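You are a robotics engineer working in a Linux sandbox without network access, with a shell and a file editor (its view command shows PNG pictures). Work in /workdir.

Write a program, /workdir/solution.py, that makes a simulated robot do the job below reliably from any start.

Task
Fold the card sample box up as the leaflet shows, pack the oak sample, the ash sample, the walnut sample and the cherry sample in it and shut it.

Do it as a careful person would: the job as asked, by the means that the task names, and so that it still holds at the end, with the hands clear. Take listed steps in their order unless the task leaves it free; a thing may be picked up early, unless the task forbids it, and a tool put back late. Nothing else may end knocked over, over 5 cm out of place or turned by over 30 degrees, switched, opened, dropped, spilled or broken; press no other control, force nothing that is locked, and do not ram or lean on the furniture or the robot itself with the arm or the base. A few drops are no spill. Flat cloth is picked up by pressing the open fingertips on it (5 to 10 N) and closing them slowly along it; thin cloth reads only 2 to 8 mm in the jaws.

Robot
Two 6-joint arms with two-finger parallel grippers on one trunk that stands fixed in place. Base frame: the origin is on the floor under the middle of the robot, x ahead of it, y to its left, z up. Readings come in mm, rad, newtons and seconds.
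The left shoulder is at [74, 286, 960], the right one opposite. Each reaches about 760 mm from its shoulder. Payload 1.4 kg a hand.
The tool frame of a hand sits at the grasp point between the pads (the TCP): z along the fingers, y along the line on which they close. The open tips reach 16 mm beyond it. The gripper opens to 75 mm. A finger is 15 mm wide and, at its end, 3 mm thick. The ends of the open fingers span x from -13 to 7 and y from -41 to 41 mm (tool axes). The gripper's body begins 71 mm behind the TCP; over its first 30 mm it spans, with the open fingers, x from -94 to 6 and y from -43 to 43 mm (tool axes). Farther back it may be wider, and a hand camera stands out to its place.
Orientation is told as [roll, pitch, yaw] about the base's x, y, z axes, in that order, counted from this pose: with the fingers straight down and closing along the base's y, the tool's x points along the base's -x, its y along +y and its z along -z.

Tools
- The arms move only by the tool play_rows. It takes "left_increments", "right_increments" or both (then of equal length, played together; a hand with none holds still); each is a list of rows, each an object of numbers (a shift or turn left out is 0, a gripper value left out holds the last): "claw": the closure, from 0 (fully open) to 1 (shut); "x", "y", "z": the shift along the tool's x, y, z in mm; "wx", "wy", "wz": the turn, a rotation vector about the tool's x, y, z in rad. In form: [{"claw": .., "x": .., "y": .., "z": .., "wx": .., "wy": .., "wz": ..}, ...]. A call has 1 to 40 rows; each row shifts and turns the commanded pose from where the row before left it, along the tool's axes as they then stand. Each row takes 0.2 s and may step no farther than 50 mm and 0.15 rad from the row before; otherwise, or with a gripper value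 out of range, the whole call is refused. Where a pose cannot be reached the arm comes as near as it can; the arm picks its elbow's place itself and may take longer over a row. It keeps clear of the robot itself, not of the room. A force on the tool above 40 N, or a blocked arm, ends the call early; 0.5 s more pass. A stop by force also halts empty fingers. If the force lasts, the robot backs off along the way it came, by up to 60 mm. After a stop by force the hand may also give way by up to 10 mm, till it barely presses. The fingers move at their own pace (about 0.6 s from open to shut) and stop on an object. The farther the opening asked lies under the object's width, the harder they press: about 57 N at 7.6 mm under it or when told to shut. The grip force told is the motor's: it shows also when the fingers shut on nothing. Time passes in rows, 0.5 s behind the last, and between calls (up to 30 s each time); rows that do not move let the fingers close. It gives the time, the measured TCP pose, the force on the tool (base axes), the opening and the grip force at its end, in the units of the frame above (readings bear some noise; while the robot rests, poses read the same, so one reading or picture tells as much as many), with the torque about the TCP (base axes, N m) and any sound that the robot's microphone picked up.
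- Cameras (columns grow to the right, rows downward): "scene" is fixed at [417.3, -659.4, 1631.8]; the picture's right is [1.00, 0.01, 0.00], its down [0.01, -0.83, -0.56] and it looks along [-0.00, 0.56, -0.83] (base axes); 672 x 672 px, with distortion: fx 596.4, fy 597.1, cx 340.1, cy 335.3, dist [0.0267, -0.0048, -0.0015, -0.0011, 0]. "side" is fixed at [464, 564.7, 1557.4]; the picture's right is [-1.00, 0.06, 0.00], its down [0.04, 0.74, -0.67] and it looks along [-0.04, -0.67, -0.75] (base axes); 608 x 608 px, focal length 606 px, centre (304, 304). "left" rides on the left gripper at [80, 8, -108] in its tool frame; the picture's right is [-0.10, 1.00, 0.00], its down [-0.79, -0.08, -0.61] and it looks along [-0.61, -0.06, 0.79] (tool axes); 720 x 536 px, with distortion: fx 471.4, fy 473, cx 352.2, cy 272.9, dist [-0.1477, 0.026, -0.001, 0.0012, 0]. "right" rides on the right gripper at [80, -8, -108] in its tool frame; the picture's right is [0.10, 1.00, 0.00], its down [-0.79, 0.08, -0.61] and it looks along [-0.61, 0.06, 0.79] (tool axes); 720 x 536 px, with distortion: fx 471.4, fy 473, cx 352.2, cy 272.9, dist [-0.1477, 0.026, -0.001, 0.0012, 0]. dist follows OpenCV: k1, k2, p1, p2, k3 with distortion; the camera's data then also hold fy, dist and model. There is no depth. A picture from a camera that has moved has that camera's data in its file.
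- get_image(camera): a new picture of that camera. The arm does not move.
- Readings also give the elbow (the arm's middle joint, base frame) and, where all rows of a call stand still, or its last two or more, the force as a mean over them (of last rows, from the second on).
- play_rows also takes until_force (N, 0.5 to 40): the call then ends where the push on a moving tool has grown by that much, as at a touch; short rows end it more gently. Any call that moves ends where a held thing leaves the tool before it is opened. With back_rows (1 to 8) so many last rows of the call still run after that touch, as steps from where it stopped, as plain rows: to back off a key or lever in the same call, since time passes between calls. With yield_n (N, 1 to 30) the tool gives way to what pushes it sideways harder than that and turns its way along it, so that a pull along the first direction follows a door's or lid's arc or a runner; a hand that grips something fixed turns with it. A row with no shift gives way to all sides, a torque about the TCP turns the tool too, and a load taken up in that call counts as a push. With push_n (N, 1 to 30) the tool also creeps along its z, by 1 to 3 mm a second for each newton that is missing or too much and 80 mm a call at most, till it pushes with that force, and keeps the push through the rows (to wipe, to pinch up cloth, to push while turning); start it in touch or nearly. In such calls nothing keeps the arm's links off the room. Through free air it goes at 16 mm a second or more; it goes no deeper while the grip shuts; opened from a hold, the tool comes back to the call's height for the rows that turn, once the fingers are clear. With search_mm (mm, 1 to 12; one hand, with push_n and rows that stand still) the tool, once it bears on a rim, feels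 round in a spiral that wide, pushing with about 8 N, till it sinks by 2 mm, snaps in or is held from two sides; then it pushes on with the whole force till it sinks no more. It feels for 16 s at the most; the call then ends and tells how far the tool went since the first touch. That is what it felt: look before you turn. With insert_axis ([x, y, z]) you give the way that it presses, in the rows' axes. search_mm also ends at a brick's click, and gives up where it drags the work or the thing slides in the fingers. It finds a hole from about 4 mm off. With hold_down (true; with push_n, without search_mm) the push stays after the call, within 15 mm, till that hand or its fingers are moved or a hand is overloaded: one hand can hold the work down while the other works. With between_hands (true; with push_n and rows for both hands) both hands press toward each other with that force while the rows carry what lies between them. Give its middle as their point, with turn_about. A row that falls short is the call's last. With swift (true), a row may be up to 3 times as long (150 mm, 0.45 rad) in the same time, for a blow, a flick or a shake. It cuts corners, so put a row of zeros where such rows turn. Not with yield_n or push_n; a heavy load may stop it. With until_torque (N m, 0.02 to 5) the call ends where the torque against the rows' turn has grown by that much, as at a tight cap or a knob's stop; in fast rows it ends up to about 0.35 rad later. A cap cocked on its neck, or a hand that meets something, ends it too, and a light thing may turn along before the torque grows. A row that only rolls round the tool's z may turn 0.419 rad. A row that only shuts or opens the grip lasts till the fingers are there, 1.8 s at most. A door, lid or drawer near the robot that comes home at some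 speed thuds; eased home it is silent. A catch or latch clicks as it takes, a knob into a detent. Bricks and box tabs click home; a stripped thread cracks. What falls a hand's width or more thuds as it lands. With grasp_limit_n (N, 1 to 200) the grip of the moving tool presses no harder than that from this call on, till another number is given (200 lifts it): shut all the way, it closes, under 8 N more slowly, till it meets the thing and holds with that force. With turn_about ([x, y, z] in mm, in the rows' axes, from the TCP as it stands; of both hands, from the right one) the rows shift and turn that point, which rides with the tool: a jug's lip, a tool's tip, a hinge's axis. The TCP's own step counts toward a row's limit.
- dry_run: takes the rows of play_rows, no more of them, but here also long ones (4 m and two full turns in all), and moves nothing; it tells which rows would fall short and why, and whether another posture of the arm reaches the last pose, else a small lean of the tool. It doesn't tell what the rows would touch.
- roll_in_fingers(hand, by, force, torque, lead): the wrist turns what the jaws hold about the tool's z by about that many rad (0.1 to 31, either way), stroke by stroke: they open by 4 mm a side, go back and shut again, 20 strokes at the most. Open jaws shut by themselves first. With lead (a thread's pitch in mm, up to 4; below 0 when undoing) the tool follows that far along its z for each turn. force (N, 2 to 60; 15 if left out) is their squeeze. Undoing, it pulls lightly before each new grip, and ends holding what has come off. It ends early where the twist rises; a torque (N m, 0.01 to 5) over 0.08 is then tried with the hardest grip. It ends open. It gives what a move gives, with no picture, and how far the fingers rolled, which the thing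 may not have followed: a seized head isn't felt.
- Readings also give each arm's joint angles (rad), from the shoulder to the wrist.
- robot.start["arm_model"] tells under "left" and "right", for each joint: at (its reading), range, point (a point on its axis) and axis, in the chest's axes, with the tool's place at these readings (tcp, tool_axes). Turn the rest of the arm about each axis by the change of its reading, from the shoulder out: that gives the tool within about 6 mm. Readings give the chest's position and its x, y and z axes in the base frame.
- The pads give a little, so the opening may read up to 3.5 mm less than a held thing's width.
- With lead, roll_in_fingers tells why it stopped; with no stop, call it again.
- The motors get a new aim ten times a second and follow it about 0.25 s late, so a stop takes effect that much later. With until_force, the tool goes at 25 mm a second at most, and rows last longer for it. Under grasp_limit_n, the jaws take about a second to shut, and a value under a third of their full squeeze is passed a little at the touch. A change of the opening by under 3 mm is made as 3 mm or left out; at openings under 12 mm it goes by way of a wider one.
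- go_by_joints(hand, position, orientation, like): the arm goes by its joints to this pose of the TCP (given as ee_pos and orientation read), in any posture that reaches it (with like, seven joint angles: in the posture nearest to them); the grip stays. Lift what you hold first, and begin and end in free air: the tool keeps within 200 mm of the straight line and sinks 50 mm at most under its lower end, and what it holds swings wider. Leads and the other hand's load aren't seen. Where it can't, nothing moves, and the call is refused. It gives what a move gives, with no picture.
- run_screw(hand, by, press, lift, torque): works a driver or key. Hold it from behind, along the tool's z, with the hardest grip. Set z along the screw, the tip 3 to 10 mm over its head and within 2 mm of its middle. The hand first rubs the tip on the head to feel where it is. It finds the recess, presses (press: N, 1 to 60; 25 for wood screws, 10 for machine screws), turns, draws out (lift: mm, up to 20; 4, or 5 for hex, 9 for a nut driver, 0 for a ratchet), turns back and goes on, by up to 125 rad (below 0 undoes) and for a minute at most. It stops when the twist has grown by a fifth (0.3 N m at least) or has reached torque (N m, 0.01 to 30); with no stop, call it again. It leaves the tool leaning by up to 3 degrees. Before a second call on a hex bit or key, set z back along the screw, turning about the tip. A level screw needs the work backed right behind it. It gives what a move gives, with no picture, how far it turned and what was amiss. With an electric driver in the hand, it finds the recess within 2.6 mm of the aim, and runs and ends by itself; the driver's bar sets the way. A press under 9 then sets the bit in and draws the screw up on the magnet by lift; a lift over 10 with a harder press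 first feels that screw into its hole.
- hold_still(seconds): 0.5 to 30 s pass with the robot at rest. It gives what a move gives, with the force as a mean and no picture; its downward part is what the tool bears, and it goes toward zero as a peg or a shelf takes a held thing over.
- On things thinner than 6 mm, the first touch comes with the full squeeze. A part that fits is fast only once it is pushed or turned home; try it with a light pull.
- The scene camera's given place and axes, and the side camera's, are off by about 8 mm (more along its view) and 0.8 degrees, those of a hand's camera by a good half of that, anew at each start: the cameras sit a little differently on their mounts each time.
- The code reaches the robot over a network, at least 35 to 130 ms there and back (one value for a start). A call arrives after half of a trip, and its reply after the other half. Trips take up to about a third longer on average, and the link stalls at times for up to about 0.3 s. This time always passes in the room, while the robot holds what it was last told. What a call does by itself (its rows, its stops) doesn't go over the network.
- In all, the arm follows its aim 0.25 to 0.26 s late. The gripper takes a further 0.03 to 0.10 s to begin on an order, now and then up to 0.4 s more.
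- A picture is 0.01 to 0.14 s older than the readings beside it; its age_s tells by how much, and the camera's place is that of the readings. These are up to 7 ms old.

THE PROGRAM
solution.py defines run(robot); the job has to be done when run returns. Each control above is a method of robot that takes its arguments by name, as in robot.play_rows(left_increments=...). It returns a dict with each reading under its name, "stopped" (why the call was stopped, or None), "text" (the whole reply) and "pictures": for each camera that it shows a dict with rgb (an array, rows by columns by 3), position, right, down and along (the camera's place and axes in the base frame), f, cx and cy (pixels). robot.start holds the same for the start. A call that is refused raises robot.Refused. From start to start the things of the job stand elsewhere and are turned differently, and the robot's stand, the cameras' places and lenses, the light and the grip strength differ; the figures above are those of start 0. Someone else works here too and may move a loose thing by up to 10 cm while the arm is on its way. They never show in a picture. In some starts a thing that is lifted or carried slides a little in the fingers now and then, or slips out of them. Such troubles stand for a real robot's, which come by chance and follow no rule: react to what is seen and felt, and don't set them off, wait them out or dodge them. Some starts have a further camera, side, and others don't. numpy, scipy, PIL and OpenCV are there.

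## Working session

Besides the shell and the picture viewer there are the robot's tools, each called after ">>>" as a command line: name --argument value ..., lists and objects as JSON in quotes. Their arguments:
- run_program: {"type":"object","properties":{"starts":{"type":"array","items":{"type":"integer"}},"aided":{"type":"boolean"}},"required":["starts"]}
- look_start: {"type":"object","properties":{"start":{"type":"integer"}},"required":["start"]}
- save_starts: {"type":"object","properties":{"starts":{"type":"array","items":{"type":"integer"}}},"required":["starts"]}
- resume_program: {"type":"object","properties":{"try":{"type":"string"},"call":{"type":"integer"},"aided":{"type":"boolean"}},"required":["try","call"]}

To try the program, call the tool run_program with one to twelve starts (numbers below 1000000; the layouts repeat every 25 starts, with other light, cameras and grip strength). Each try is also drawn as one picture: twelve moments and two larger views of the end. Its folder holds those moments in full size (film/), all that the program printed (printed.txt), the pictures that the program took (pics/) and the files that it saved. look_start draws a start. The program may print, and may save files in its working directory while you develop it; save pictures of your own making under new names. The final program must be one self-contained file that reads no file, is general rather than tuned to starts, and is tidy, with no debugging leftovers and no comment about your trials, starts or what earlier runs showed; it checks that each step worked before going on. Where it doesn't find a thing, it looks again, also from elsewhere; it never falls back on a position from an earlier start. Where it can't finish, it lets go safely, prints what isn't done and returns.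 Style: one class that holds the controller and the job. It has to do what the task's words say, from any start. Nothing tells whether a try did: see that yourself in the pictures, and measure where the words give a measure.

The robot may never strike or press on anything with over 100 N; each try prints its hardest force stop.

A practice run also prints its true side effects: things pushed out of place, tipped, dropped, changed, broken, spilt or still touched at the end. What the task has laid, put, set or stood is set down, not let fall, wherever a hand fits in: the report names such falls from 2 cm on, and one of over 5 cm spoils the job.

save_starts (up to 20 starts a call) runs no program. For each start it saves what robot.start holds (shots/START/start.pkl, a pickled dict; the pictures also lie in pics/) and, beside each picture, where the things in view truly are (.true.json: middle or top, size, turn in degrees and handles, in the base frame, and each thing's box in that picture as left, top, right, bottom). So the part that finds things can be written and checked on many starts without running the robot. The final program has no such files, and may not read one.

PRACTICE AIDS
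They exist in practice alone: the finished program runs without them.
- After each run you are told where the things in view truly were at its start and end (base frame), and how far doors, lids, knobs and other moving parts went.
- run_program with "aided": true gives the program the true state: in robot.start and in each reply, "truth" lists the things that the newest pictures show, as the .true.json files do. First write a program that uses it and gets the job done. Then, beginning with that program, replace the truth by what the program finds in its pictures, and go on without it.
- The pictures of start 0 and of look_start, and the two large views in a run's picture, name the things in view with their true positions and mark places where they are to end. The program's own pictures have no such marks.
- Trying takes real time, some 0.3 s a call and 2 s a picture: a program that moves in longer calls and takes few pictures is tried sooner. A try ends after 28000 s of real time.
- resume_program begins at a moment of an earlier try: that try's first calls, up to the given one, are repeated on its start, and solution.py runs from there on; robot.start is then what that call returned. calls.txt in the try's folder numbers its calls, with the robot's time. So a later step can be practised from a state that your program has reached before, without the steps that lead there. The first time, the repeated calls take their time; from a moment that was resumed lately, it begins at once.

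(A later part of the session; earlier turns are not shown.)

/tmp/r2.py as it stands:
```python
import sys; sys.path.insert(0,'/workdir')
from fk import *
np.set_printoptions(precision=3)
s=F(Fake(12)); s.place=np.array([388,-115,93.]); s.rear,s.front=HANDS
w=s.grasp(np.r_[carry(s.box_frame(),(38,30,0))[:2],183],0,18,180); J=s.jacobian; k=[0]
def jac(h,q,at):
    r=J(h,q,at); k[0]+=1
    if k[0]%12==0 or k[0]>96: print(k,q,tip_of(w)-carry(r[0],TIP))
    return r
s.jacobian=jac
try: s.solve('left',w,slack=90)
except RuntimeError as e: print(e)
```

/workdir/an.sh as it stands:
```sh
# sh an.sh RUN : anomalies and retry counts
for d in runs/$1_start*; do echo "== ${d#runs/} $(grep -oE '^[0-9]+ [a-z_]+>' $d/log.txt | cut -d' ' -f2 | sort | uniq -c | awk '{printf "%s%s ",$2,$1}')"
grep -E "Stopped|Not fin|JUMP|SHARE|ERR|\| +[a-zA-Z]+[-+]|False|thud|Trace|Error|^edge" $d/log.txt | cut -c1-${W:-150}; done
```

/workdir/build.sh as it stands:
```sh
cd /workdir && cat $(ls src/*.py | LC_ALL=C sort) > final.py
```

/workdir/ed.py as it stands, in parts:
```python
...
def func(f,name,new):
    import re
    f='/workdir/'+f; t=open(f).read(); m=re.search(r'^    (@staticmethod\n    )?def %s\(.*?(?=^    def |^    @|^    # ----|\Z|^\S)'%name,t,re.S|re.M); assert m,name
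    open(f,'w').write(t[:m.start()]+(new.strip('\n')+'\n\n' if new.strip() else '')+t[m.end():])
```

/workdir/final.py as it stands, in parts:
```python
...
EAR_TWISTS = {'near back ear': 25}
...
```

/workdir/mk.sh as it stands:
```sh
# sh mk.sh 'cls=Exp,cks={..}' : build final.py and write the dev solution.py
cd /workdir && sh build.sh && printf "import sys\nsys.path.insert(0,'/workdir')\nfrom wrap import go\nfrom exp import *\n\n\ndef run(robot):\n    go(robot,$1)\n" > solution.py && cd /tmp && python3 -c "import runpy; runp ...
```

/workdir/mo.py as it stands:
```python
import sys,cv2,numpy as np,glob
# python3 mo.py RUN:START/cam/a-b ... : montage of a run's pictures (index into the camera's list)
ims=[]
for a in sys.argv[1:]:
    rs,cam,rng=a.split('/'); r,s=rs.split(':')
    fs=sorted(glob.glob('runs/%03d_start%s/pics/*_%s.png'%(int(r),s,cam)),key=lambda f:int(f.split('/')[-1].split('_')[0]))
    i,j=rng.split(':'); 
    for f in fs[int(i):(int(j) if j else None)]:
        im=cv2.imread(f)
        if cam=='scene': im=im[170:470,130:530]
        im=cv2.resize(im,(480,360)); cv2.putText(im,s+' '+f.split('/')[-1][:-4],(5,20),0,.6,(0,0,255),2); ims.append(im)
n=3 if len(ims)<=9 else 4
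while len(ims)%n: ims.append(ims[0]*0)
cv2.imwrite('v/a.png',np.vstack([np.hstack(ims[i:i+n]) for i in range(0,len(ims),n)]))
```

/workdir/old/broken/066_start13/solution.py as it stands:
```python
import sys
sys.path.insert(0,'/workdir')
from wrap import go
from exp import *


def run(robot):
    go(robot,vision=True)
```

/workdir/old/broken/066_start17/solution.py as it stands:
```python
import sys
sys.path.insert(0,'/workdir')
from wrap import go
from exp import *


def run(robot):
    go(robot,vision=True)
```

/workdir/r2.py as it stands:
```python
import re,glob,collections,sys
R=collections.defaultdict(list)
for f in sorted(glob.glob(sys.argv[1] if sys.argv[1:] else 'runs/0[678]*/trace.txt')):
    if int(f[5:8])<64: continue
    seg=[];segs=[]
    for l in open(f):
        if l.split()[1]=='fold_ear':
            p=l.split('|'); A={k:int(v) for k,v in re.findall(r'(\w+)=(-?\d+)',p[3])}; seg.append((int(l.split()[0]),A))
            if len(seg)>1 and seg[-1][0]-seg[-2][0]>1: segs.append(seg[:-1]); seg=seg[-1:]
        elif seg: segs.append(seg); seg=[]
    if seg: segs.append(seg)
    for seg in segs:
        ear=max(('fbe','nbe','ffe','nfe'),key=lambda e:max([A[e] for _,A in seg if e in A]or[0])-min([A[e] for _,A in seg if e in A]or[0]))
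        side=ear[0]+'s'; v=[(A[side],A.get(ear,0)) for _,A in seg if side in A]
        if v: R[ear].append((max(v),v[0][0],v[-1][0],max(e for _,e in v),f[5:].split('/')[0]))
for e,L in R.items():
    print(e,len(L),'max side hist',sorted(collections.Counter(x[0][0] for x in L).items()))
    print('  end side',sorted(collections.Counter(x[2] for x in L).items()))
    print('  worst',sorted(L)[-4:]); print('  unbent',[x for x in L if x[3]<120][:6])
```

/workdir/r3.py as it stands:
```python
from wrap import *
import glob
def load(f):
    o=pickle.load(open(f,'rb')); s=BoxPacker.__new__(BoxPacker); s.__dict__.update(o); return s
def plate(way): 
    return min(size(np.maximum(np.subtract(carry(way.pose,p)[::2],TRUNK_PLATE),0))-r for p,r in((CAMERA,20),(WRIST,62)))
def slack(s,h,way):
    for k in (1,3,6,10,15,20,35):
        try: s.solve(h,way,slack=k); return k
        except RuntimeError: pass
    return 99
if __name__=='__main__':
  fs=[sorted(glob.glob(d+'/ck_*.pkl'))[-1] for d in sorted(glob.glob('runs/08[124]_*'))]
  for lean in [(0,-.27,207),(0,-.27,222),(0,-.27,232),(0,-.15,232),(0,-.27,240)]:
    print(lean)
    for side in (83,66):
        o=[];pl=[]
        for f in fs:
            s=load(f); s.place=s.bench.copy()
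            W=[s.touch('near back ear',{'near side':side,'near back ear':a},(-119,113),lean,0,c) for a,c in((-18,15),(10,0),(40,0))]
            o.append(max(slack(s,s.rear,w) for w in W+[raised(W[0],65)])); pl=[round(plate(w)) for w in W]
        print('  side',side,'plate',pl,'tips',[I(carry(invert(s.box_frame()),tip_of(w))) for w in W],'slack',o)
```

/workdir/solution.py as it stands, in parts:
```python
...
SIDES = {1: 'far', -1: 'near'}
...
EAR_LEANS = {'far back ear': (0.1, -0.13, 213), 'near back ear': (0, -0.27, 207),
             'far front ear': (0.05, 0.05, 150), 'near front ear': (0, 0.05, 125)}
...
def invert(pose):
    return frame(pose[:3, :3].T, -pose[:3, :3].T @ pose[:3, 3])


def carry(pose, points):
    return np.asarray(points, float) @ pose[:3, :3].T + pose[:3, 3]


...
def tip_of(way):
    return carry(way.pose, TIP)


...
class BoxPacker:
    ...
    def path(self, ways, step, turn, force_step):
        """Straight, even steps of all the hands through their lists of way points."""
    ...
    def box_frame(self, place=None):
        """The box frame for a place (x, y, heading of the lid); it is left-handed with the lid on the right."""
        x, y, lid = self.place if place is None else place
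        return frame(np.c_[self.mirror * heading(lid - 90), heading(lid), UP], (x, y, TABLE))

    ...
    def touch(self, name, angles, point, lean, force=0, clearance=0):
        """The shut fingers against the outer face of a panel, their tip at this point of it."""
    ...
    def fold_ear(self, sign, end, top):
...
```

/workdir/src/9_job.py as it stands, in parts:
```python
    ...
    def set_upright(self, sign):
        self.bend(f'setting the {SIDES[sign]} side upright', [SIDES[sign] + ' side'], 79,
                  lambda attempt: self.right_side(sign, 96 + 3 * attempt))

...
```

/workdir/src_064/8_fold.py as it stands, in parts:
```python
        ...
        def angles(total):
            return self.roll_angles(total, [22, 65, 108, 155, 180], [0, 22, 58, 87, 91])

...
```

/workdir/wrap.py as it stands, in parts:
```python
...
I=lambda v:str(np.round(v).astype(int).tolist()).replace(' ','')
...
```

```bash
cd /workdir && cp final_083.py solution.py; cat runs/087_start600/log.txt | cut -c1-200; python3 r2.py 'runs/087*/trace.txt'
```

```text
resumed at call 473
   JUMP box [395,-115,742] [410,-139,742] call 474 fold_ear
483 fold_ear> [19,-25,-8] ns=65 | nbe+11
487 fold_ear> [19,-25,-8]  | nbe+11
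516 slide> [0,-4,0]  | nbe+11
555 fold_ear> [0,-3,-1] ns=70 nbe=86 | 
593 fold_ear> [0,-3,-1] ffe=91 | 
631 fold_ear> [0,-4,0] nfe=89 | 
stop
calls 631 real 297 s cpu 15 s
fbe 1 max side hist [(72, 1)]
  end side [(72, 1)]
  worst [((72, 0), 72, 72, 0, '087_start600')]
  unbent [((72, 0), 72, 72, 0, '087_start600')]
nbe 1 max side hist [(79, 1)]
  end side [(70, 1)]
  worst [((79, 54), 65, 70, 163, '087_start600')]
  unbent []
ffe 1 max side hist [(90, 1)]
  end side [(72, 1)]
  worst [((90, 41), 72, 72, 165, '087_start600')]
  unbent []
nfe 1 max side hist [(84, 1)]
  end side [(67, 1)]
  worst [((84, 49), 70, 67, 161, '087_start600')]
  unbent []
```

```bash
cd /workdir && cmp solution.py final_083.py
cat > /tmp/p.py <<'E'
import sys; sys.path.insert(0,'/workdir')
from ed import *
J='src/9_job.py'
func(J,'turn_ear_in','''
    def turn_ear_in(self, sign, end, attempt):
        """An ear that has jammed may leave its side leaning so far out that the fingers cannot get behind it."""
        if self.angles[SIDES[sign] + ' side'] < 62:
            self.set_upright(sign)
        self.fold_ear(sign, end, min(161 + 4 * attempt, 173))
''')
open('/workdir/exp.py','a').write('''

class Upright(Adopt):
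    guess={'near side':66,'near back ear':3}
    def turn_ear_in(s,sign,end,attempt):
        if s.angles[SIDES[sign]+' side']<68 and end=='back': s.set_upright(sign)
        super().turn_ear_in(sign,end,attempt)
''')
E
python3 /tmp/p.py && sh build.sh && cat > r4.py <<'E'
from r3 import *
s=load('runs/084_start600/ck_0473.pkl')
for dx in (0,-11):
  s.place=s.bench+(dx,0,0)
  for side in (70,66,62,58,50):
    o=[]
    for ear in (-10,3):
        w=s.touch('near back ear',{'near side':side,'near back ear':ear-8},(-119,113),(0,-.27,232),0,15); o+=[round(plate(w)),I(carry(invert(s.box_frame()),tip_of(w)))]
    w=s.touch('near side',{'near side':side-8},(-127,-45),EAR_LEANS['near front ear'],0,16); o+=['right_side',round(plate(w)),I(carry(invert(s.box_frame()),tip_of(w)))]
    w=s.touch('near front ear',{'near side':side,'near front ear':-18},(-119,-113),EAR_LEANS['near front ear'],0,15); o+=['nfe',round(plate(w)),I(carry(invert(s.box_frame()),tip_of(w)))]
    print(dx,side,o)
E
python3 r4.py; sh mk.sh "cls=Upright,cks={600:(84,473)},vision=True,stop='front ear'"
```

```text
0 70 [54, '[-158,95,7]', 67, '[-141,109,13]', 'right_side', 51, '[-156,-45,7]', 'nfe', 53, '[-155,-96,8]']
0 66 [49, '[-164,93,4]', 64, '[-142,109,9]', 'right_side', 44, '[-162,-45,4]', 'nfe', 48, '[-158,-95,4]']
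0 62 [47, '[-170,91,4]', 60, '[-143,109,5]', 'right_side', 43, '[-165,-45,4]', 'nfe', 45, '[-164,-93,4]']
0 58 [47, '[-170,91,4]', 59, '[-143,109,4]', 'right_side', 43, '[-165,-45,4]', 'nfe', 40, '[-173,-90,4]']
0 50 [48, '[-167,91,4]', 59, '[-142,109,4]', 'right_side', 44, '[-162,-45,4]', 'nfe', 36, '[-183,-84,4]']
-11 70 [49, '[-158,95,7]', 62, '[-141,109,13]', 'right_side', 45, '[-156,-45,7]', 'nfe', 47, '[-155,-96,8]']
-11 66 [45, '[-164,93,4]', 58, '[-142,109,9]', 'right_side', 39, '[-162,-45,4]', 'nfe', 42, '[-158,-95,4]']
-11 62 [44, '[-170,91,4]', 54, '[-143,109,5]', 'right_side', 38, '[-165,-45,4]', 'nfe', 39, '[-164,-93,4]']
-11 58 [44, '[-170,91,4]', 53, '[-143,109,4]', 'right_side', 38, '[-165,-45,4]', 'nfe', 36, '[-173,-90,4]']
-11 50 [45, '[-167,91,4]', 53, '[-142,109,4]', 'right_side', 39, '[-162,-45,4]', 'nfe', 34, '[-183,-84,4]']
ok
```

>>> resume_program --try "083_start600" --call 539 --aided true

```text
start 600: the program ran to its end; ended at 1046 s after 111 calls; force stops 0; side effects: none; picture: runs/088_start600/film.png
truly, at the start (base frame, mm): card sample box middle [395.0, -117.0, 741.0], turned -24.0 degrees; oak sample middle [530.0, -312.0, 748.0], turned 42.0 degrees; card sample box inside top [396.0, -116.0, 743.0], turned -24.0 degrees; ash sample middle [514.0, -468.0, 748.0], turned -172.0 degrees; walnut sample middle [365.0, 234.0, 748.0], turned -86.0 degrees; cherry sample middle [460.0, 254.0, 748.0], turned -89.0 degrees; card sample box left back ear middle [329.0, 21.0, 741.0], turned to 0.0 degrees (shut 90.0, open 0.0); card sample box left lid wing middle [379.0, 108.0, 741.0], turned to 0.0 degrees (shut 90.0, open 0.0); card sample box left side middle [289.0, -71.0, 741.0], turned to 0.0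 degrees (shut 90.0, open 0.0); card sample box back wall middle [435.0, -25.0, 741.0], turned to -0.0 degrees (shut 90.0, open 0.0); card sample box lid middle [474.0, 62.0, 741.0], turned to 0.0 degrees (shut 90.0, open 0.0); card sample box left front ear middle [248.0, -165.0, 741.0], turned to -0.0 degrees (shut 90.0, open 0.0); card sample box lid flap middle [510.0, 146.0, 741.0], turned to 0.0 degrees (shut 90.0, open 0.0); card sample box front wall middle [354.0, -210.0, 741.0], turned to -0.0 degrees (shut 90.0, open 0.0); card sample box right back ear middle [541.0, -72.0, 741.0], turned to 0.0 degrees (shut 90.0, open 0.0); card sample box wall top middle [343.0, -235.0, 741.0], turned to -0.0 degrees (shut 90.0, open 0.0)
truly, at the end (base frame, mm): card sample box middle [392.0, -119.0, 742.0], turned 2.0 degrees; oak sample middle [421.0, -389.0, 748.0], turned -14.0 degrees; card sample box inside top [392.0, -117.0, 743.0], turned 2.0 degrees; ash sample middle [514.0, -468.0, 748.0], turned -172.0 degrees; walnut sample middle [333.0, 436.0, 748.0], turned -64.0 degrees; cherry sample middle [423.0, 390.0, 748.0], turned -76.0 degrees; card sample box lid flap middle [381.0, 168.0, 741.0], turned to 0.0 degrees (shut 90.0, open 0.0); card sample box inner wall middle [398.0, -274.0, 742.0], turned to 0.1 degrees (shut 90.0, open 0.0); card sample box wall top middle [397.0, -247.0, 742.0], turned to -0.1 degrees (shut 90.0, open 0.0); card sample box left front ear middle [294.0, -225.0, 763.0], turned to -6.9 degrees (shut 90.0, open 0.0); card sample box front wall middle [396.0, -220.0, 742.0], turned to 0.0 degrees (shut 90.0, open 0.0); card sample box right front ear middle [497.0, -217.0, 764.0], turned to -3.2 degrees (shut 90.0, open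 0.0); card sample box lid middle [385.0, 77.0, 741.0], turned to -0.0 degrees (shut 90.0, open 0.0); card sample box left lid wing middle [280.0, 76.0, 747.0], turned to 16.1 degrees (shut 90.0, open 0.0); card sample box right lid wing middle [490.0, 84.0, 742.0], turned to 0.1 degrees (shut 90.0, open 0.0); card sample box left side middle [293.0, -123.0, 764.0], turned to 71.6 degrees (shut 90.0, open 0.0)
truly, parts that move: card sample box left back ear turns from 90 (shut) to 0 (open) degrees: 0 at the start, 0 to 160.5 on the way, 87.4 at the end; card sample box left lid wing turns from 90 (shut) to 0 (open) degrees: 0 at the start, 0 to 16.1 on the way, 16.1 at the end; card sample box left side turns from 90 (shut) to 0 (open) degrees: 0 at the start, 0 to 96.9 on the way, 71.6 at the end; card sample box back wall turns from 90 (shut) to 0 (open) degrees: -0 at the start, -0 to -0 on the way, -0 at the end; card sample box lid turns from 90 (shut) to 0 (open) degrees: 0 at the start, 0 to 0 on the way, -0 at the end; card sample box left front ear turns from 90 (shut) to 0 (open) degrees: -0 at the start, -6.9 to -0 on the way, -6.9 at the end; card sample box lid flap turns from 90 (shut) to 0 (open) degrees: 0 at the start, 0 to 0.1 on the way, 0 at the end; card sample box front wall turns from 90 (shut) to 0 (open) degrees: -0 at the start, -0 to 0.9 on the way, 0 at the end
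looking for the samples
```

```bash
cd /workdir && cp final_083.py solution.py; d=$(ls -d runs/*_start600 | tail -1); echo $d; cut -c1-200 $d/log.txt; python3 r2.py "$d/trace.txt"
```

```text
runs/088_start600
resumed at call 473
   JUMP box [395,-115,742] [410,-139,742] call 474 fold_ear
483 fold_ear> [19,-25,-8] ns=65 | nbe+11
487 fold_ear> [19,-25,-8]  | nbe+10
512 slide> [2,-5,-1]  | nbe+11
544 right_side> [1,-5,-1] ns=82 nbe=4 | 
584 fold_ear> [1,-5,-1] ns=72 nbe=87 | 
stop
calls 584 real 179 s cpu 12 s
fbe 1 max side hist [(72, 1)]
  end side [(72, 1)]
  worst [((72, 0), 72, 72, 0, '088_start600')]
  unbent [((72, 0), 72, 72, 0, '088_start600')]
nbe 1 max side hist [(88, 1)]
  end side [(72, 1)]
  worst [((88, 69), 82, 72, 160, '088_start600')]
  unbent []
```

```bash
cd /workdir && rm -rf src_089 && cp -r src src_089 && sh mk.sh "vision=True,stop='front ear'" && cp final.py final_089.py && awk 'length>120' final.py | wc -l
```

```text
ok
0
```

>>> run_program --starts '[33,210,10,516]' --aided true

```text
start 33: the program ran to its end; ended at 829 s after 488 calls; force stops 0; side effects: none; picture: runs/089_start33/film.png
truly, at the start (base frame, mm): card sample box middle [514.0, 74.0, 741.0], turned 151.0 degrees; oak sample middle [516.0, -287.0, 748.0], turned -34.0 degrees; card sample box inside top [513.0, 72.0, 743.0], turned 151.0 degrees; ash sample middle [433.0, -335.0, 748.0], turned -87.0 degrees; walnut sample middle [417.0, 335.0, 748.0], turned -153.0 degrees; cherry sample middle [633.0, 371.0, 748.0], turned 82.0 degrees; card sample box right lid wing middle [326.0, -51.0, 741.0], turned to 0.0 degrees (shut 90.0, open 0.0); card sample box right side middle [413.0, 129.0, 741.0], turned to 0.0 degrees (shut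 90.0, open 0.0); card sample box lid middle [420.0, -98.0, 741.0], turned to 0.0 degrees (shut 90.0, open 0.0); card sample box right front ear middle [462.0, 219.0, 741.0], turned to -0.0 degrees (shut 90.0, open 0.0); card sample box lid flap middle [376.0, -178.0, 741.0], turned to 0.0 degrees (shut 90.0, open 0.0); card sample box right back ear middle [365.0, 41.0, 741.0], turned to 0.0 degrees (shut 90.0, open 0.0); card sample box back wall middle [466.0, -15.0, 741.0], turned to -0.0 degrees (shut 90.0, open 0.0); card sample box left lid wing middle [511.0, -152.0, 741.0], turned to 0.0 degrees (shut 90.0, open 0.0); card sample box front wall middle [562.0, 162.0, 741.0], turned to -0.0 degrees (shut 90.0, open 0.0); card sample box wall top middle [576.0, 186.0, 741.0], turned to -0.0 degrees (shut 90.0, open 0.0)
truly, at the end (base frame, mm): card sample box middle [394.0, 113.0, 742.0], turned 174.0 degrees; oak sample middle [516.0, -287.0, 748.0], turned -34.0 degrees; card sample box inside top [394.0, 111.0, 743.0], turned 174.0 degrees; ash sample middle [433.0, -335.0, 748.0], turned -87.0 degrees; walnut sample middle [419.0, 388.0, 748.0], turned -167.0 degrees; cherry sample middle [633.0, 371.0, 748.0], turned 82.0 degrees; card sample box lid flap middle [366.0, -173.0, 741.0], turned to 0.0 degrees (shut 90.0, open 0.0); card sample box inner wall middle [409.0, 267.0, 742.0], turned to 0.0 degrees (shut 90.0, open 0.0); card sample box wall top middle [407.0, 240.0, 742.0], turned to -0.1 degrees (shut 90.0, open 0.0); card sample box right front ear middle [302.0, 225.0, 763.0], turned to -6.8 degrees (shut 90.0, open 0.0); card sample box front wall middle [404.0, 213.0, 742.0], turned to 0.0 degrees (shut 90.0, open 0.0); card sample box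 lid middle [375.0, -82.0, 741.0], turned to 0.0 degrees (shut 90.0, open 0.0); card sample box left front ear middle [504.0, 205.0, 764.0], turned to -3.5 degrees (shut 90.0, open 0.0); card sample box right lid wing middle [271.0, -75.0, 747.0], turned to 16.1 degrees (shut 90.0, open 0.0); card sample box left lid wing middle [480.0, -96.0, 742.0], turned to 0.0 degrees (shut 90.0, open 0.0); card sample box right side middle [296.0, 123.0, 764.0], turned to 71.5 degrees (shut 90.0, open 0.0)
truly, parts that move: card sample box right lid wing turns from 90 (shut) to 0 (open) degrees: 0 at the start, 0 to 41.5 on the way, 16.1 at the end; card sample box right side turns from 90 (shut) to 0 (open) degrees: 0 at the start, 0 to 144.3 on the way, 71.5 at the end; card sample box lid turns from 90 (shut) to 0 (open) degrees: 0 at the start, 0 to 0 on the way, 0 at the end; card sample box right front ear turns from 90 (shut) to 0 (open) degrees: -0 at the start, -21.7 to -0 on the way, -6.8 at the end; card sample box lid flap turns from 90 (shut) to 0 (open) degrees: 0 at the start, 0 to 0.1 on the way, 0 at the end; card sample box right back ear turns from 90 (shut) to 0 (open) degrees: 0 at the start, -21.7 to 155.6 on the way, 86 at the end; card sample box back wall turns from 90 (shut) to 0 (open) degrees: -0 at the start, -0 to -0 on the way, -0 at the end; card sample box left lid wing turns from 90 (shut) to 0 (open) degrees: 0 at the start, 0 to 0 on the way, 0 at the end
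looking for the samples

start 210: the program ran to its end; ended at 773 s after 444 calls; force stops 0; side effects: none; picture: runs/089_start210/film.png
truly, at the start (base frame, mm): card sample box middle [463.0, -30.0, 741.0], turned -14.0 degrees; oak sample middle [412.0, -383.0, 748.0], turned -138.0 degrees; card sample box inside top [463.0, -28.0, 743.0], turned -14.0 degrees; ash sample middle [717.0, -310.0, 748.0], turned 111.0 degrees; walnut sample middle [605.0, 448.0, 748.0], turned -19.0 degrees; cherry sample middle [465.0, 336.0, 748.0], turned -115.0 degrees; card sample box left back ear middle [375.0, 96.0, 741.0], turned to 0.0 degrees (shut 90.0, open 0.0); card sample box left front ear middle [326.0, -101.0, 741.0], turned to -0.0 degrees (shut 90.0, open 0.0); card sample box inner wall middle [425.0, -180.0, 741.0], turned to 0.0 degrees (shut 90.0, open 0.0); card sample box wall top middle [431.0, -154.0, 741.0], turned to -0.0 degrees (shut 90.0, open 0.0); card sample box front wall middle [438.0, -127.0, 741.0], turned to -0.0 degrees (shut 90.0, open 0.0); card sample box left side middle [351.0, -1.0, 741.0], turned to 0.0 degrees (shut 90.0, open 0.0); card sample box left lid wing middle [409.0, 189.0, 741.0], turned to 0.0 degrees (shut 90.0, open 0.0); card sample box back wall middle [487.0, 68.0, 741.0], turned to -0.0 degrees (shut 90.0, open 0.0); card sample box right front ear middle [550.0, -157.0, 741.0], turned to -0.0 degrees (shut 90.0, open 0.0); card sample box lid middle [511.0, 161.0, 741.0], turned to 0.0 degrees (shut 90.0, open 0.0)
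truly, at the end (base frame, mm): card sample box middle [398.0, -117.0, 742.0], turned 5.0 degrees; oak sample middle [412.0, -383.0, 748.0], turned -138.0 degrees; card sample box inside top [397.0, -115.0, 743.0], turned 5.0 degrees; ash sample middle [717.0, -310.0, 748.0], turned 111.0 degrees; walnut sample middle [605.0, 448.0, 748.0], turned -19.0 degrees; cherry sample middle [465.0, 336.0, 748.0], turned -115.0 degrees; card sample box inner wall middle [410.0, -271.0, 742.0], turned to 0.1 degrees (shut 90.0, open 0.0); card sample box lid flap middle [374.0, 170.0, 741.0], turned to 0.0 degrees (shut 90.0, open 0.0); card sample box wall top middle [408.0, -244.0, 742.0], turned to -0.1 degrees (shut 90.0, open 0.0); card sample box left front ear middle [301.0, -227.0, 762.0], turned to -13.4 degrees (shut 90.0, open 0.0); card sample box front wall middle [406.0, -217.0, 742.0], turned to 0.0 degrees (shut 90.0, open 0.0); card sample box lid middle [381.0, 79.0, 741.0], turned to -0.0 degrees (shut 90.0, open 0.0); card sample box right front ear middle [508.0, -210.0, 763.0], turned to -5.3 degrees (shut 90.0, open 0.0); card sample box left lid wing middle [277.0, 73.0, 747.0], turned to 16.4 degrees (shut 90.0, open 0.0); card sample box right lid wing middle [486.0, 91.0, 742.0], turned to 0.1 degrees (shut 90.0, open 0.0); card sample box left side middle [299.0, -125.0, 765.0], turned to 72.2 degrees (shut 90.0, open 0.0)
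truly, parts that move: card sample box left back ear turns from 90 (shut) to 0 (open) degrees: 0 at the start, -31.7 to 159.7 on the way, 89.1 at the end; card sample box left front ear turns from 90 (shut) to 0 (open) degrees: -0 at the start, -31.8 to -0 on the way, -13.4 at the end; card sample box inner wall turns from 90 (shut) to 0 (open) degrees: 0 at the start, 0 to 0.2 on the way, 0.1 at the end; card sample box wall top turns from 90 (shut) to 0 (open) degrees: -0 at the start, -0.1 to -0 on the way, -0.1 at the end; card sample box front wall turns from 90 (shut) to 0 (open) degrees: -0 at the start, -0 to 0.1 on the way, 0 at the end; card sample box left side turns from 90 (shut) to 0 (open) degrees: 0 at the start, 0 to 148.1 on the way, 72.2 at the end; card sample box left lid wing turns from 90 (shut) to 0 (open) degrees: 0 at the start, 0 to 42.1 on the way, 16.4 at the end; card sample box back wall turns from 90 (shut) to 0 (open) degrees: -0 at the start, -0 to 0.3 on the way, 0 at the end
looking for the samples

start 10: the program ran to its end; ended at 683 s after 395 calls; force stops 0; side effects: none; picture: runs/089_start10/film.png
truly, at the start (base frame, mm): card sample box middle [463.0, -30.0, 741.0], turned -14.0 degrees; oak sample middle [412.0, -383.0, 748.0], turned -138.0 degrees; card sample box inside top [463.0, -28.0, 743.0], turned -14.0 degrees; ash sample middle [717.0, -310.0, 748.0], turned 111.0 degrees; walnut sample middle [605.0, 448.0, 748.0], turned -19.0 degrees; cherry sample middle [465.0, 336.0, 748.0], turned -115.0 degrees; card sample box left front ear middle [326.0, -101.0, 741.0], turned to -0.0 degrees (shut 90.0, open 0.0); card sample box left side middle [351.0, -1.0, 741.0], turned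 to 0.0 degrees (shut 90.0, open 0.0); card sample box front wall middle [438.0, -127.0, 741.0], turned to -0.0 degrees (shut 90.0, open 0.0); card sample box wall top middle [431.0, -154.0, 741.0], turned to -0.0 degrees (shut 90.0, open 0.0); card sample box left back ear middle [375.0, 96.0, 741.0], turned to 0.0 degrees (shut 90.0, open 0.0); card sample box inner wall middle [425.0, -180.0, 741.0], turned to 0.0 degrees (shut 90.0, open 0.0); card sample box left lid wing middle [409.0, 189.0, 741.0], turned to 0.0 degrees (shut 90.0, open 0.0); card sample box back wall middle [487.0, 68.0, 741.0], turned to -0.0 degrees (shut 90.0, open 0.0); card sample box lid middle [511.0, 161.0, 741.0], turned to 0.0 degrees (shut 90.0, open 0.0); card sample box right front ear middle [550.0, -157.0, 741.0], turned to -0.0 degrees (shut 90.0, open 0.0)
truly, at the end (base frame, mm): card sample box middle [394.0, -113.0, 742.0], turned 3.0 degrees; oak sample middle [412.0, -383.0, 748.0], turned -138.0 degrees; card sample box inside top [394.0, -111.0, 743.0], turned 3.0 degrees; ash sample middle [717.0, -310.0, 748.0], turned 111.0 degrees; walnut sample middle [605.0, 448.0, 748.0], turned -19.0 degrees; cherry sample middle [465.0, 336.0, 748.0], turned -115.0 degrees; card sample box lid flap middle [380.0, 174.0, 741.0], turned to 0.0 degrees (shut 90.0, open 0.0); card sample box inner wall middle [402.0, -268.0, 742.0], turned to 0.1 degrees (shut 90.0, open 0.0); card sample box wall top middle [401.0, -241.0, 742.0], turned to -0.1 degrees (shut 90.0, open 0.0); card sample box left front ear middle [293.0, -219.0, 762.0], turned to -17.3 degrees (shut 90.0, open 0.0); card sample box front wall middle [399.0, -214.0, 742.0], turned to 0.0 degrees (shut 90.0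, open 0.0); card sample box lid middle [384.0, 83.0, 741.0], turned to -0.0 degrees (shut 90.0, open 0.0); card sample box right front ear middle [500.0, -210.0, 764.0], turned to -3.1 degrees (shut 90.0, open 0.0); card sample box left lid wing middle [280.0, 81.0, 747.0], turned to 16.7 degrees (shut 90.0, open 0.0); card sample box right lid wing middle [489.0, 91.0, 742.0], turned to 0.0 degrees (shut 90.0, open 0.0); card sample box left side middle [296.0, -118.0, 765.0], turned to 72.9 degrees (shut 90.0, open 0.0)
truly, parts that move: card sample box left front ear turns from 90 (shut) to 0 (open) degrees: -0 at the start, -36.3 to -0 on the way, -17.3 at the end; card sample box left side turns from 90 (shut) to 0 (open) degrees: 0 at the start, 0 to 149.2 on the way, 72.9 at the end; card sample box front wall turns from 90 (shut) to 0 (open) degrees: -0 at the start, -0 to -0 on the way, 0 at the end; card sample box wall top turns from 90 (shut) to 0 (open) degrees: -0 at the start, -0.1 to -0 on the way, -0.1 at the end; card sample box left back ear turns from 90 (shut) to 0 (open) degrees: 0 at the start, -36.3 to 156.8 on the way, 82.5 at the end; card sample box inner wall turns from 90 (shut) to 0 (open) degrees: 0 at the start, 0 to 0.1 on the way, 0.1 at the end; card sample box left lid wing turns from 90 (shut) to 0 (open) degrees: 0 at the start, 0 to 41.9 on the way, 16.7 at the end; card sample box back wall turns from 90 (shut) to 0 (open) degrees: -0 at the start, -0 to -0 on the way, -0 at the end
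looking for the samples

start 516: the program ran to its end; ended at 790 s after 464 calls; force stops 0; side effects: none; picture: runs/089_start516/film.png
truly, at the start (base frame, mm): card sample box middle [461.0, -120.0, 741.0], turned 138.0 degrees; oak sample middle [391.0, -466.0, 748.0], turned 53.0 degrees; card sample box inside top [460.0, -121.0, 743.0], turned 138.0 degrees; ash sample middle [557.0, -433.0, 748.0], turned -152.0 degrees; walnut sample middle [355.0, 116.0, 748.0], turned 178.0 degrees; cherry sample middle [472.0, 186.0, 748.0], turned -127.0 degrees; card sample box right side middle [375.0, -42.0, 741.0], turned to 0.0 degrees (shut 90.0, open 0.0); card sample box right back ear middle [308.0, -116.0, 741.0], turned to 0.0 degrees (shut 90.0, open 0.0); card sample box right front ear middle [444.0, 34.0, 741.0], turned to -0.0 degrees (shut 90.0, open 0.0); card sample box right lid wing middle [249.0, -196.0, 741.0], turned to 0.0 degrees (shut 90.0, open 0.0); card sample box lid flap middle [267.0, -332.0, 741.0], turned to 0.0 degrees (shut 90.0, open 0.0); card sample box back wall middle [393.0, -194.0, 741.0], turned to -0.0 degrees (shut 90.0, open 0.0); card sample box left lid wing middle [405.0, -338.0, 741.0], turned to 0.0 degrees (shut 90.0, open 0.0); card sample box front wall middle [529.0, -45.0, 741.0], turned to -0.0 degrees (shut 90.0, open 0.0); card sample box wall top middle [547.0, -25.0, 741.0], turned to -0.0 degrees (shut 90.0, open 0.0); card sample box lid middle [329.0, -265.0, 741.0], turned to -0.0 degrees (shut 90.0, open 0.0)
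truly, at the end (base frame, mm): card sample box middle [395.0, 116.0, 742.0], turned 175.0 degrees; oak sample middle [391.0, -466.0, 748.0], turned 53.0 degrees; card sample box inside top [395.0, 115.0, 743.0], turned 175.0 degrees; ash sample middle [557.0, -433.0, 748.0], turned -152.0 degrees; walnut sample middle [464.0, 479.0, 748.0], turned -157.0 degrees; cherry sample middle [420.0, 391.0, 748.0], turned -75.0 degrees; card sample box lid flap middle [370.0, -170.0, 741.0], turned to 0.0 degrees (shut 90.0, open 0.0); card sample box inner wall middle [408.0, 271.0, 742.0], turned to 0.0 degrees (shut 90.0, open 0.0); card sample box wall top middle [406.0, 244.0, 742.0], turned to -0.1 degrees (shut 90.0, open 0.0); card sample box right front ear middle [300.0, 227.0, 763.0], turned to -10.8 degrees (shut 90.0, open 0.0); card sample box front wall middle [404.0, 217.0, 742.0], turned to 0.0 degrees (shut 90.0, open 0.0); card sample box lid middle [378.0, -79.0, 741.0], turned to 0.0 degrees (shut 90.0, open 0.0); card sample box left front ear middle [504.0, 210.0, 764.0], turned to -3.9 degrees (shut 90.0, open 0.0); card sample box right lid wing middle [273.0, -73.0, 747.0], turned to 16.9 degrees (shut 90.0, open 0.0); card sample box left lid wing middle [483.0, -91.0, 742.0], turned to 0.0 degrees (shut 90.0, open 0.0); card sample box right side middle [296.0, 125.0, 765.0], turned to 72.1 degrees (shut 90.0, open 0.0)
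truly, parts that move: card sample box right side turns from 90 (shut) to 0 (open) degrees: 0 at the start, 0 to 147.3 on the way, 72.1 at the end; card sample box right back ear turns from 90 (shut) to 0 (open) degrees: 0 at the start, -28.9 to 156.1 on the way, 79.8 at the end; card sample box right front ear turns from 90 (shut) to 0 (open) degrees: -0 at the start, -28.9 to -0 on the way, -10.8 at the end; card sample box right lid wing turns from 90 (shut) to 0 (open) degrees: 0 at the start, 0 to 42.2 on the way, 16.9 at the end; card sample box lid flap turns from 90 (shut) to 0 (open) degrees: 0 at the start, 0 to 0.1 on the way, 0 at the end; card sample box back wall turns from 90 (shut) to 0 (open) degrees: -0 at the start, -0 to -0 on the way, -0 at the end; card sample box left lid wing turns from 90 (shut) to 0 (open) degrees: 0 at the start, 0 to 0 on the way, 0 at the end; card sample box front wall turns from 90 (shut) to 0 (open) degrees: -0 at the start, -0 to -0 on the way, 0 at the end
looking for the samples
```

```bash
cd /workdir && cp final_089.py solution.py; sh an.sh 089; python3 r2.py "runs/089*/trace.txt"; grep -h fold_ear runs/089*/log.txt
```

```text
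== 089_start10 fold_ear>2 fold_side>2 pinch>3 slide>2 
edge trusted ['scene', 'side'] 4
edge 311 home [427,-115,93]
edge trusted ['side', 'scene'] 8
== 089_start210 fold_ear>2 fold_side>2 pinch>4 slide>3 
edge trusted ['scene', 'side'] 4
edge 311 home [427,-115,93]
edge trusted ['scene', 'side'] 4
== 089_start33 fold_ear>2 fold_side>2 pinch>3 slide>3 
edge trusted ['side', 'scene'] 8
edge 313 home [429,115,-93]
edge trusted ['side', 'scene'] 8
== 089_start516 fold_ear>2 fold_side>2 pinch>3 slide>3 
edge trusted ['scene', 'side'] 4
edge 259 home [418,115,-93]
edge trusted ['scene', 'side'] 4
fbe 4 max side hist [(90, 1), (91, 1), (93, 1), (94, 1)]
  end side [(70, 1), (71, 1), (73, 2)]
  worst [((90, 35), 82, 73, 156, '089_start33'), ((91, 50), 82, 71, 158, '089_start10'), ((93, 48), 82, 70, 151, '089_start210'), ((94, 34), 83, 73, 156, '089_start516')]
  unbent []
nbe 4 max side hist [(90, 1), (91, 2), (92, 1)]
  end side [(72, 3), (73, 1)]
  worst [((90, 36), 83, 72, 156, '089_start516'), ((91, 27), 83, 72, 160, '089_start210'), ((91, 39), 81, 72, 156, '089_start33'), ((92, 71), 84, 73, 157, '089_start10')]
  unbent []
354 fold_ear> [4,1,0] fs=71 fbe=83 | 
395 fold_ear> [4,2,0] ns=73 nbe=82 | 
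401 fold_ear> [8,-3,2] fs=70 fbe=81 | 
444 fold_ear> [8,-2,2] ns=72 nbe=89 | 
446 fold_ear> [6,1,-2] fs=73 fbe=82 | 
488 fold_ear> [4,-1,-3] ns=72 nbe=86 | 
425 fold_ear> [6,2,-2] fs=73 fbe=86 | 
464 fold_ear> [6,1,-2] ns=72 nbe=80 | 
```

```bash
cd /workdir && cmp solution.py final_089.py && cmp solution.py final.py && echo installed; python3 mo.py 83:602/right/-2: 83:604/left/-2: 83:609/right/-2: 83:611/right/-2: 83:613/right/-2:
```

```text
installed
```

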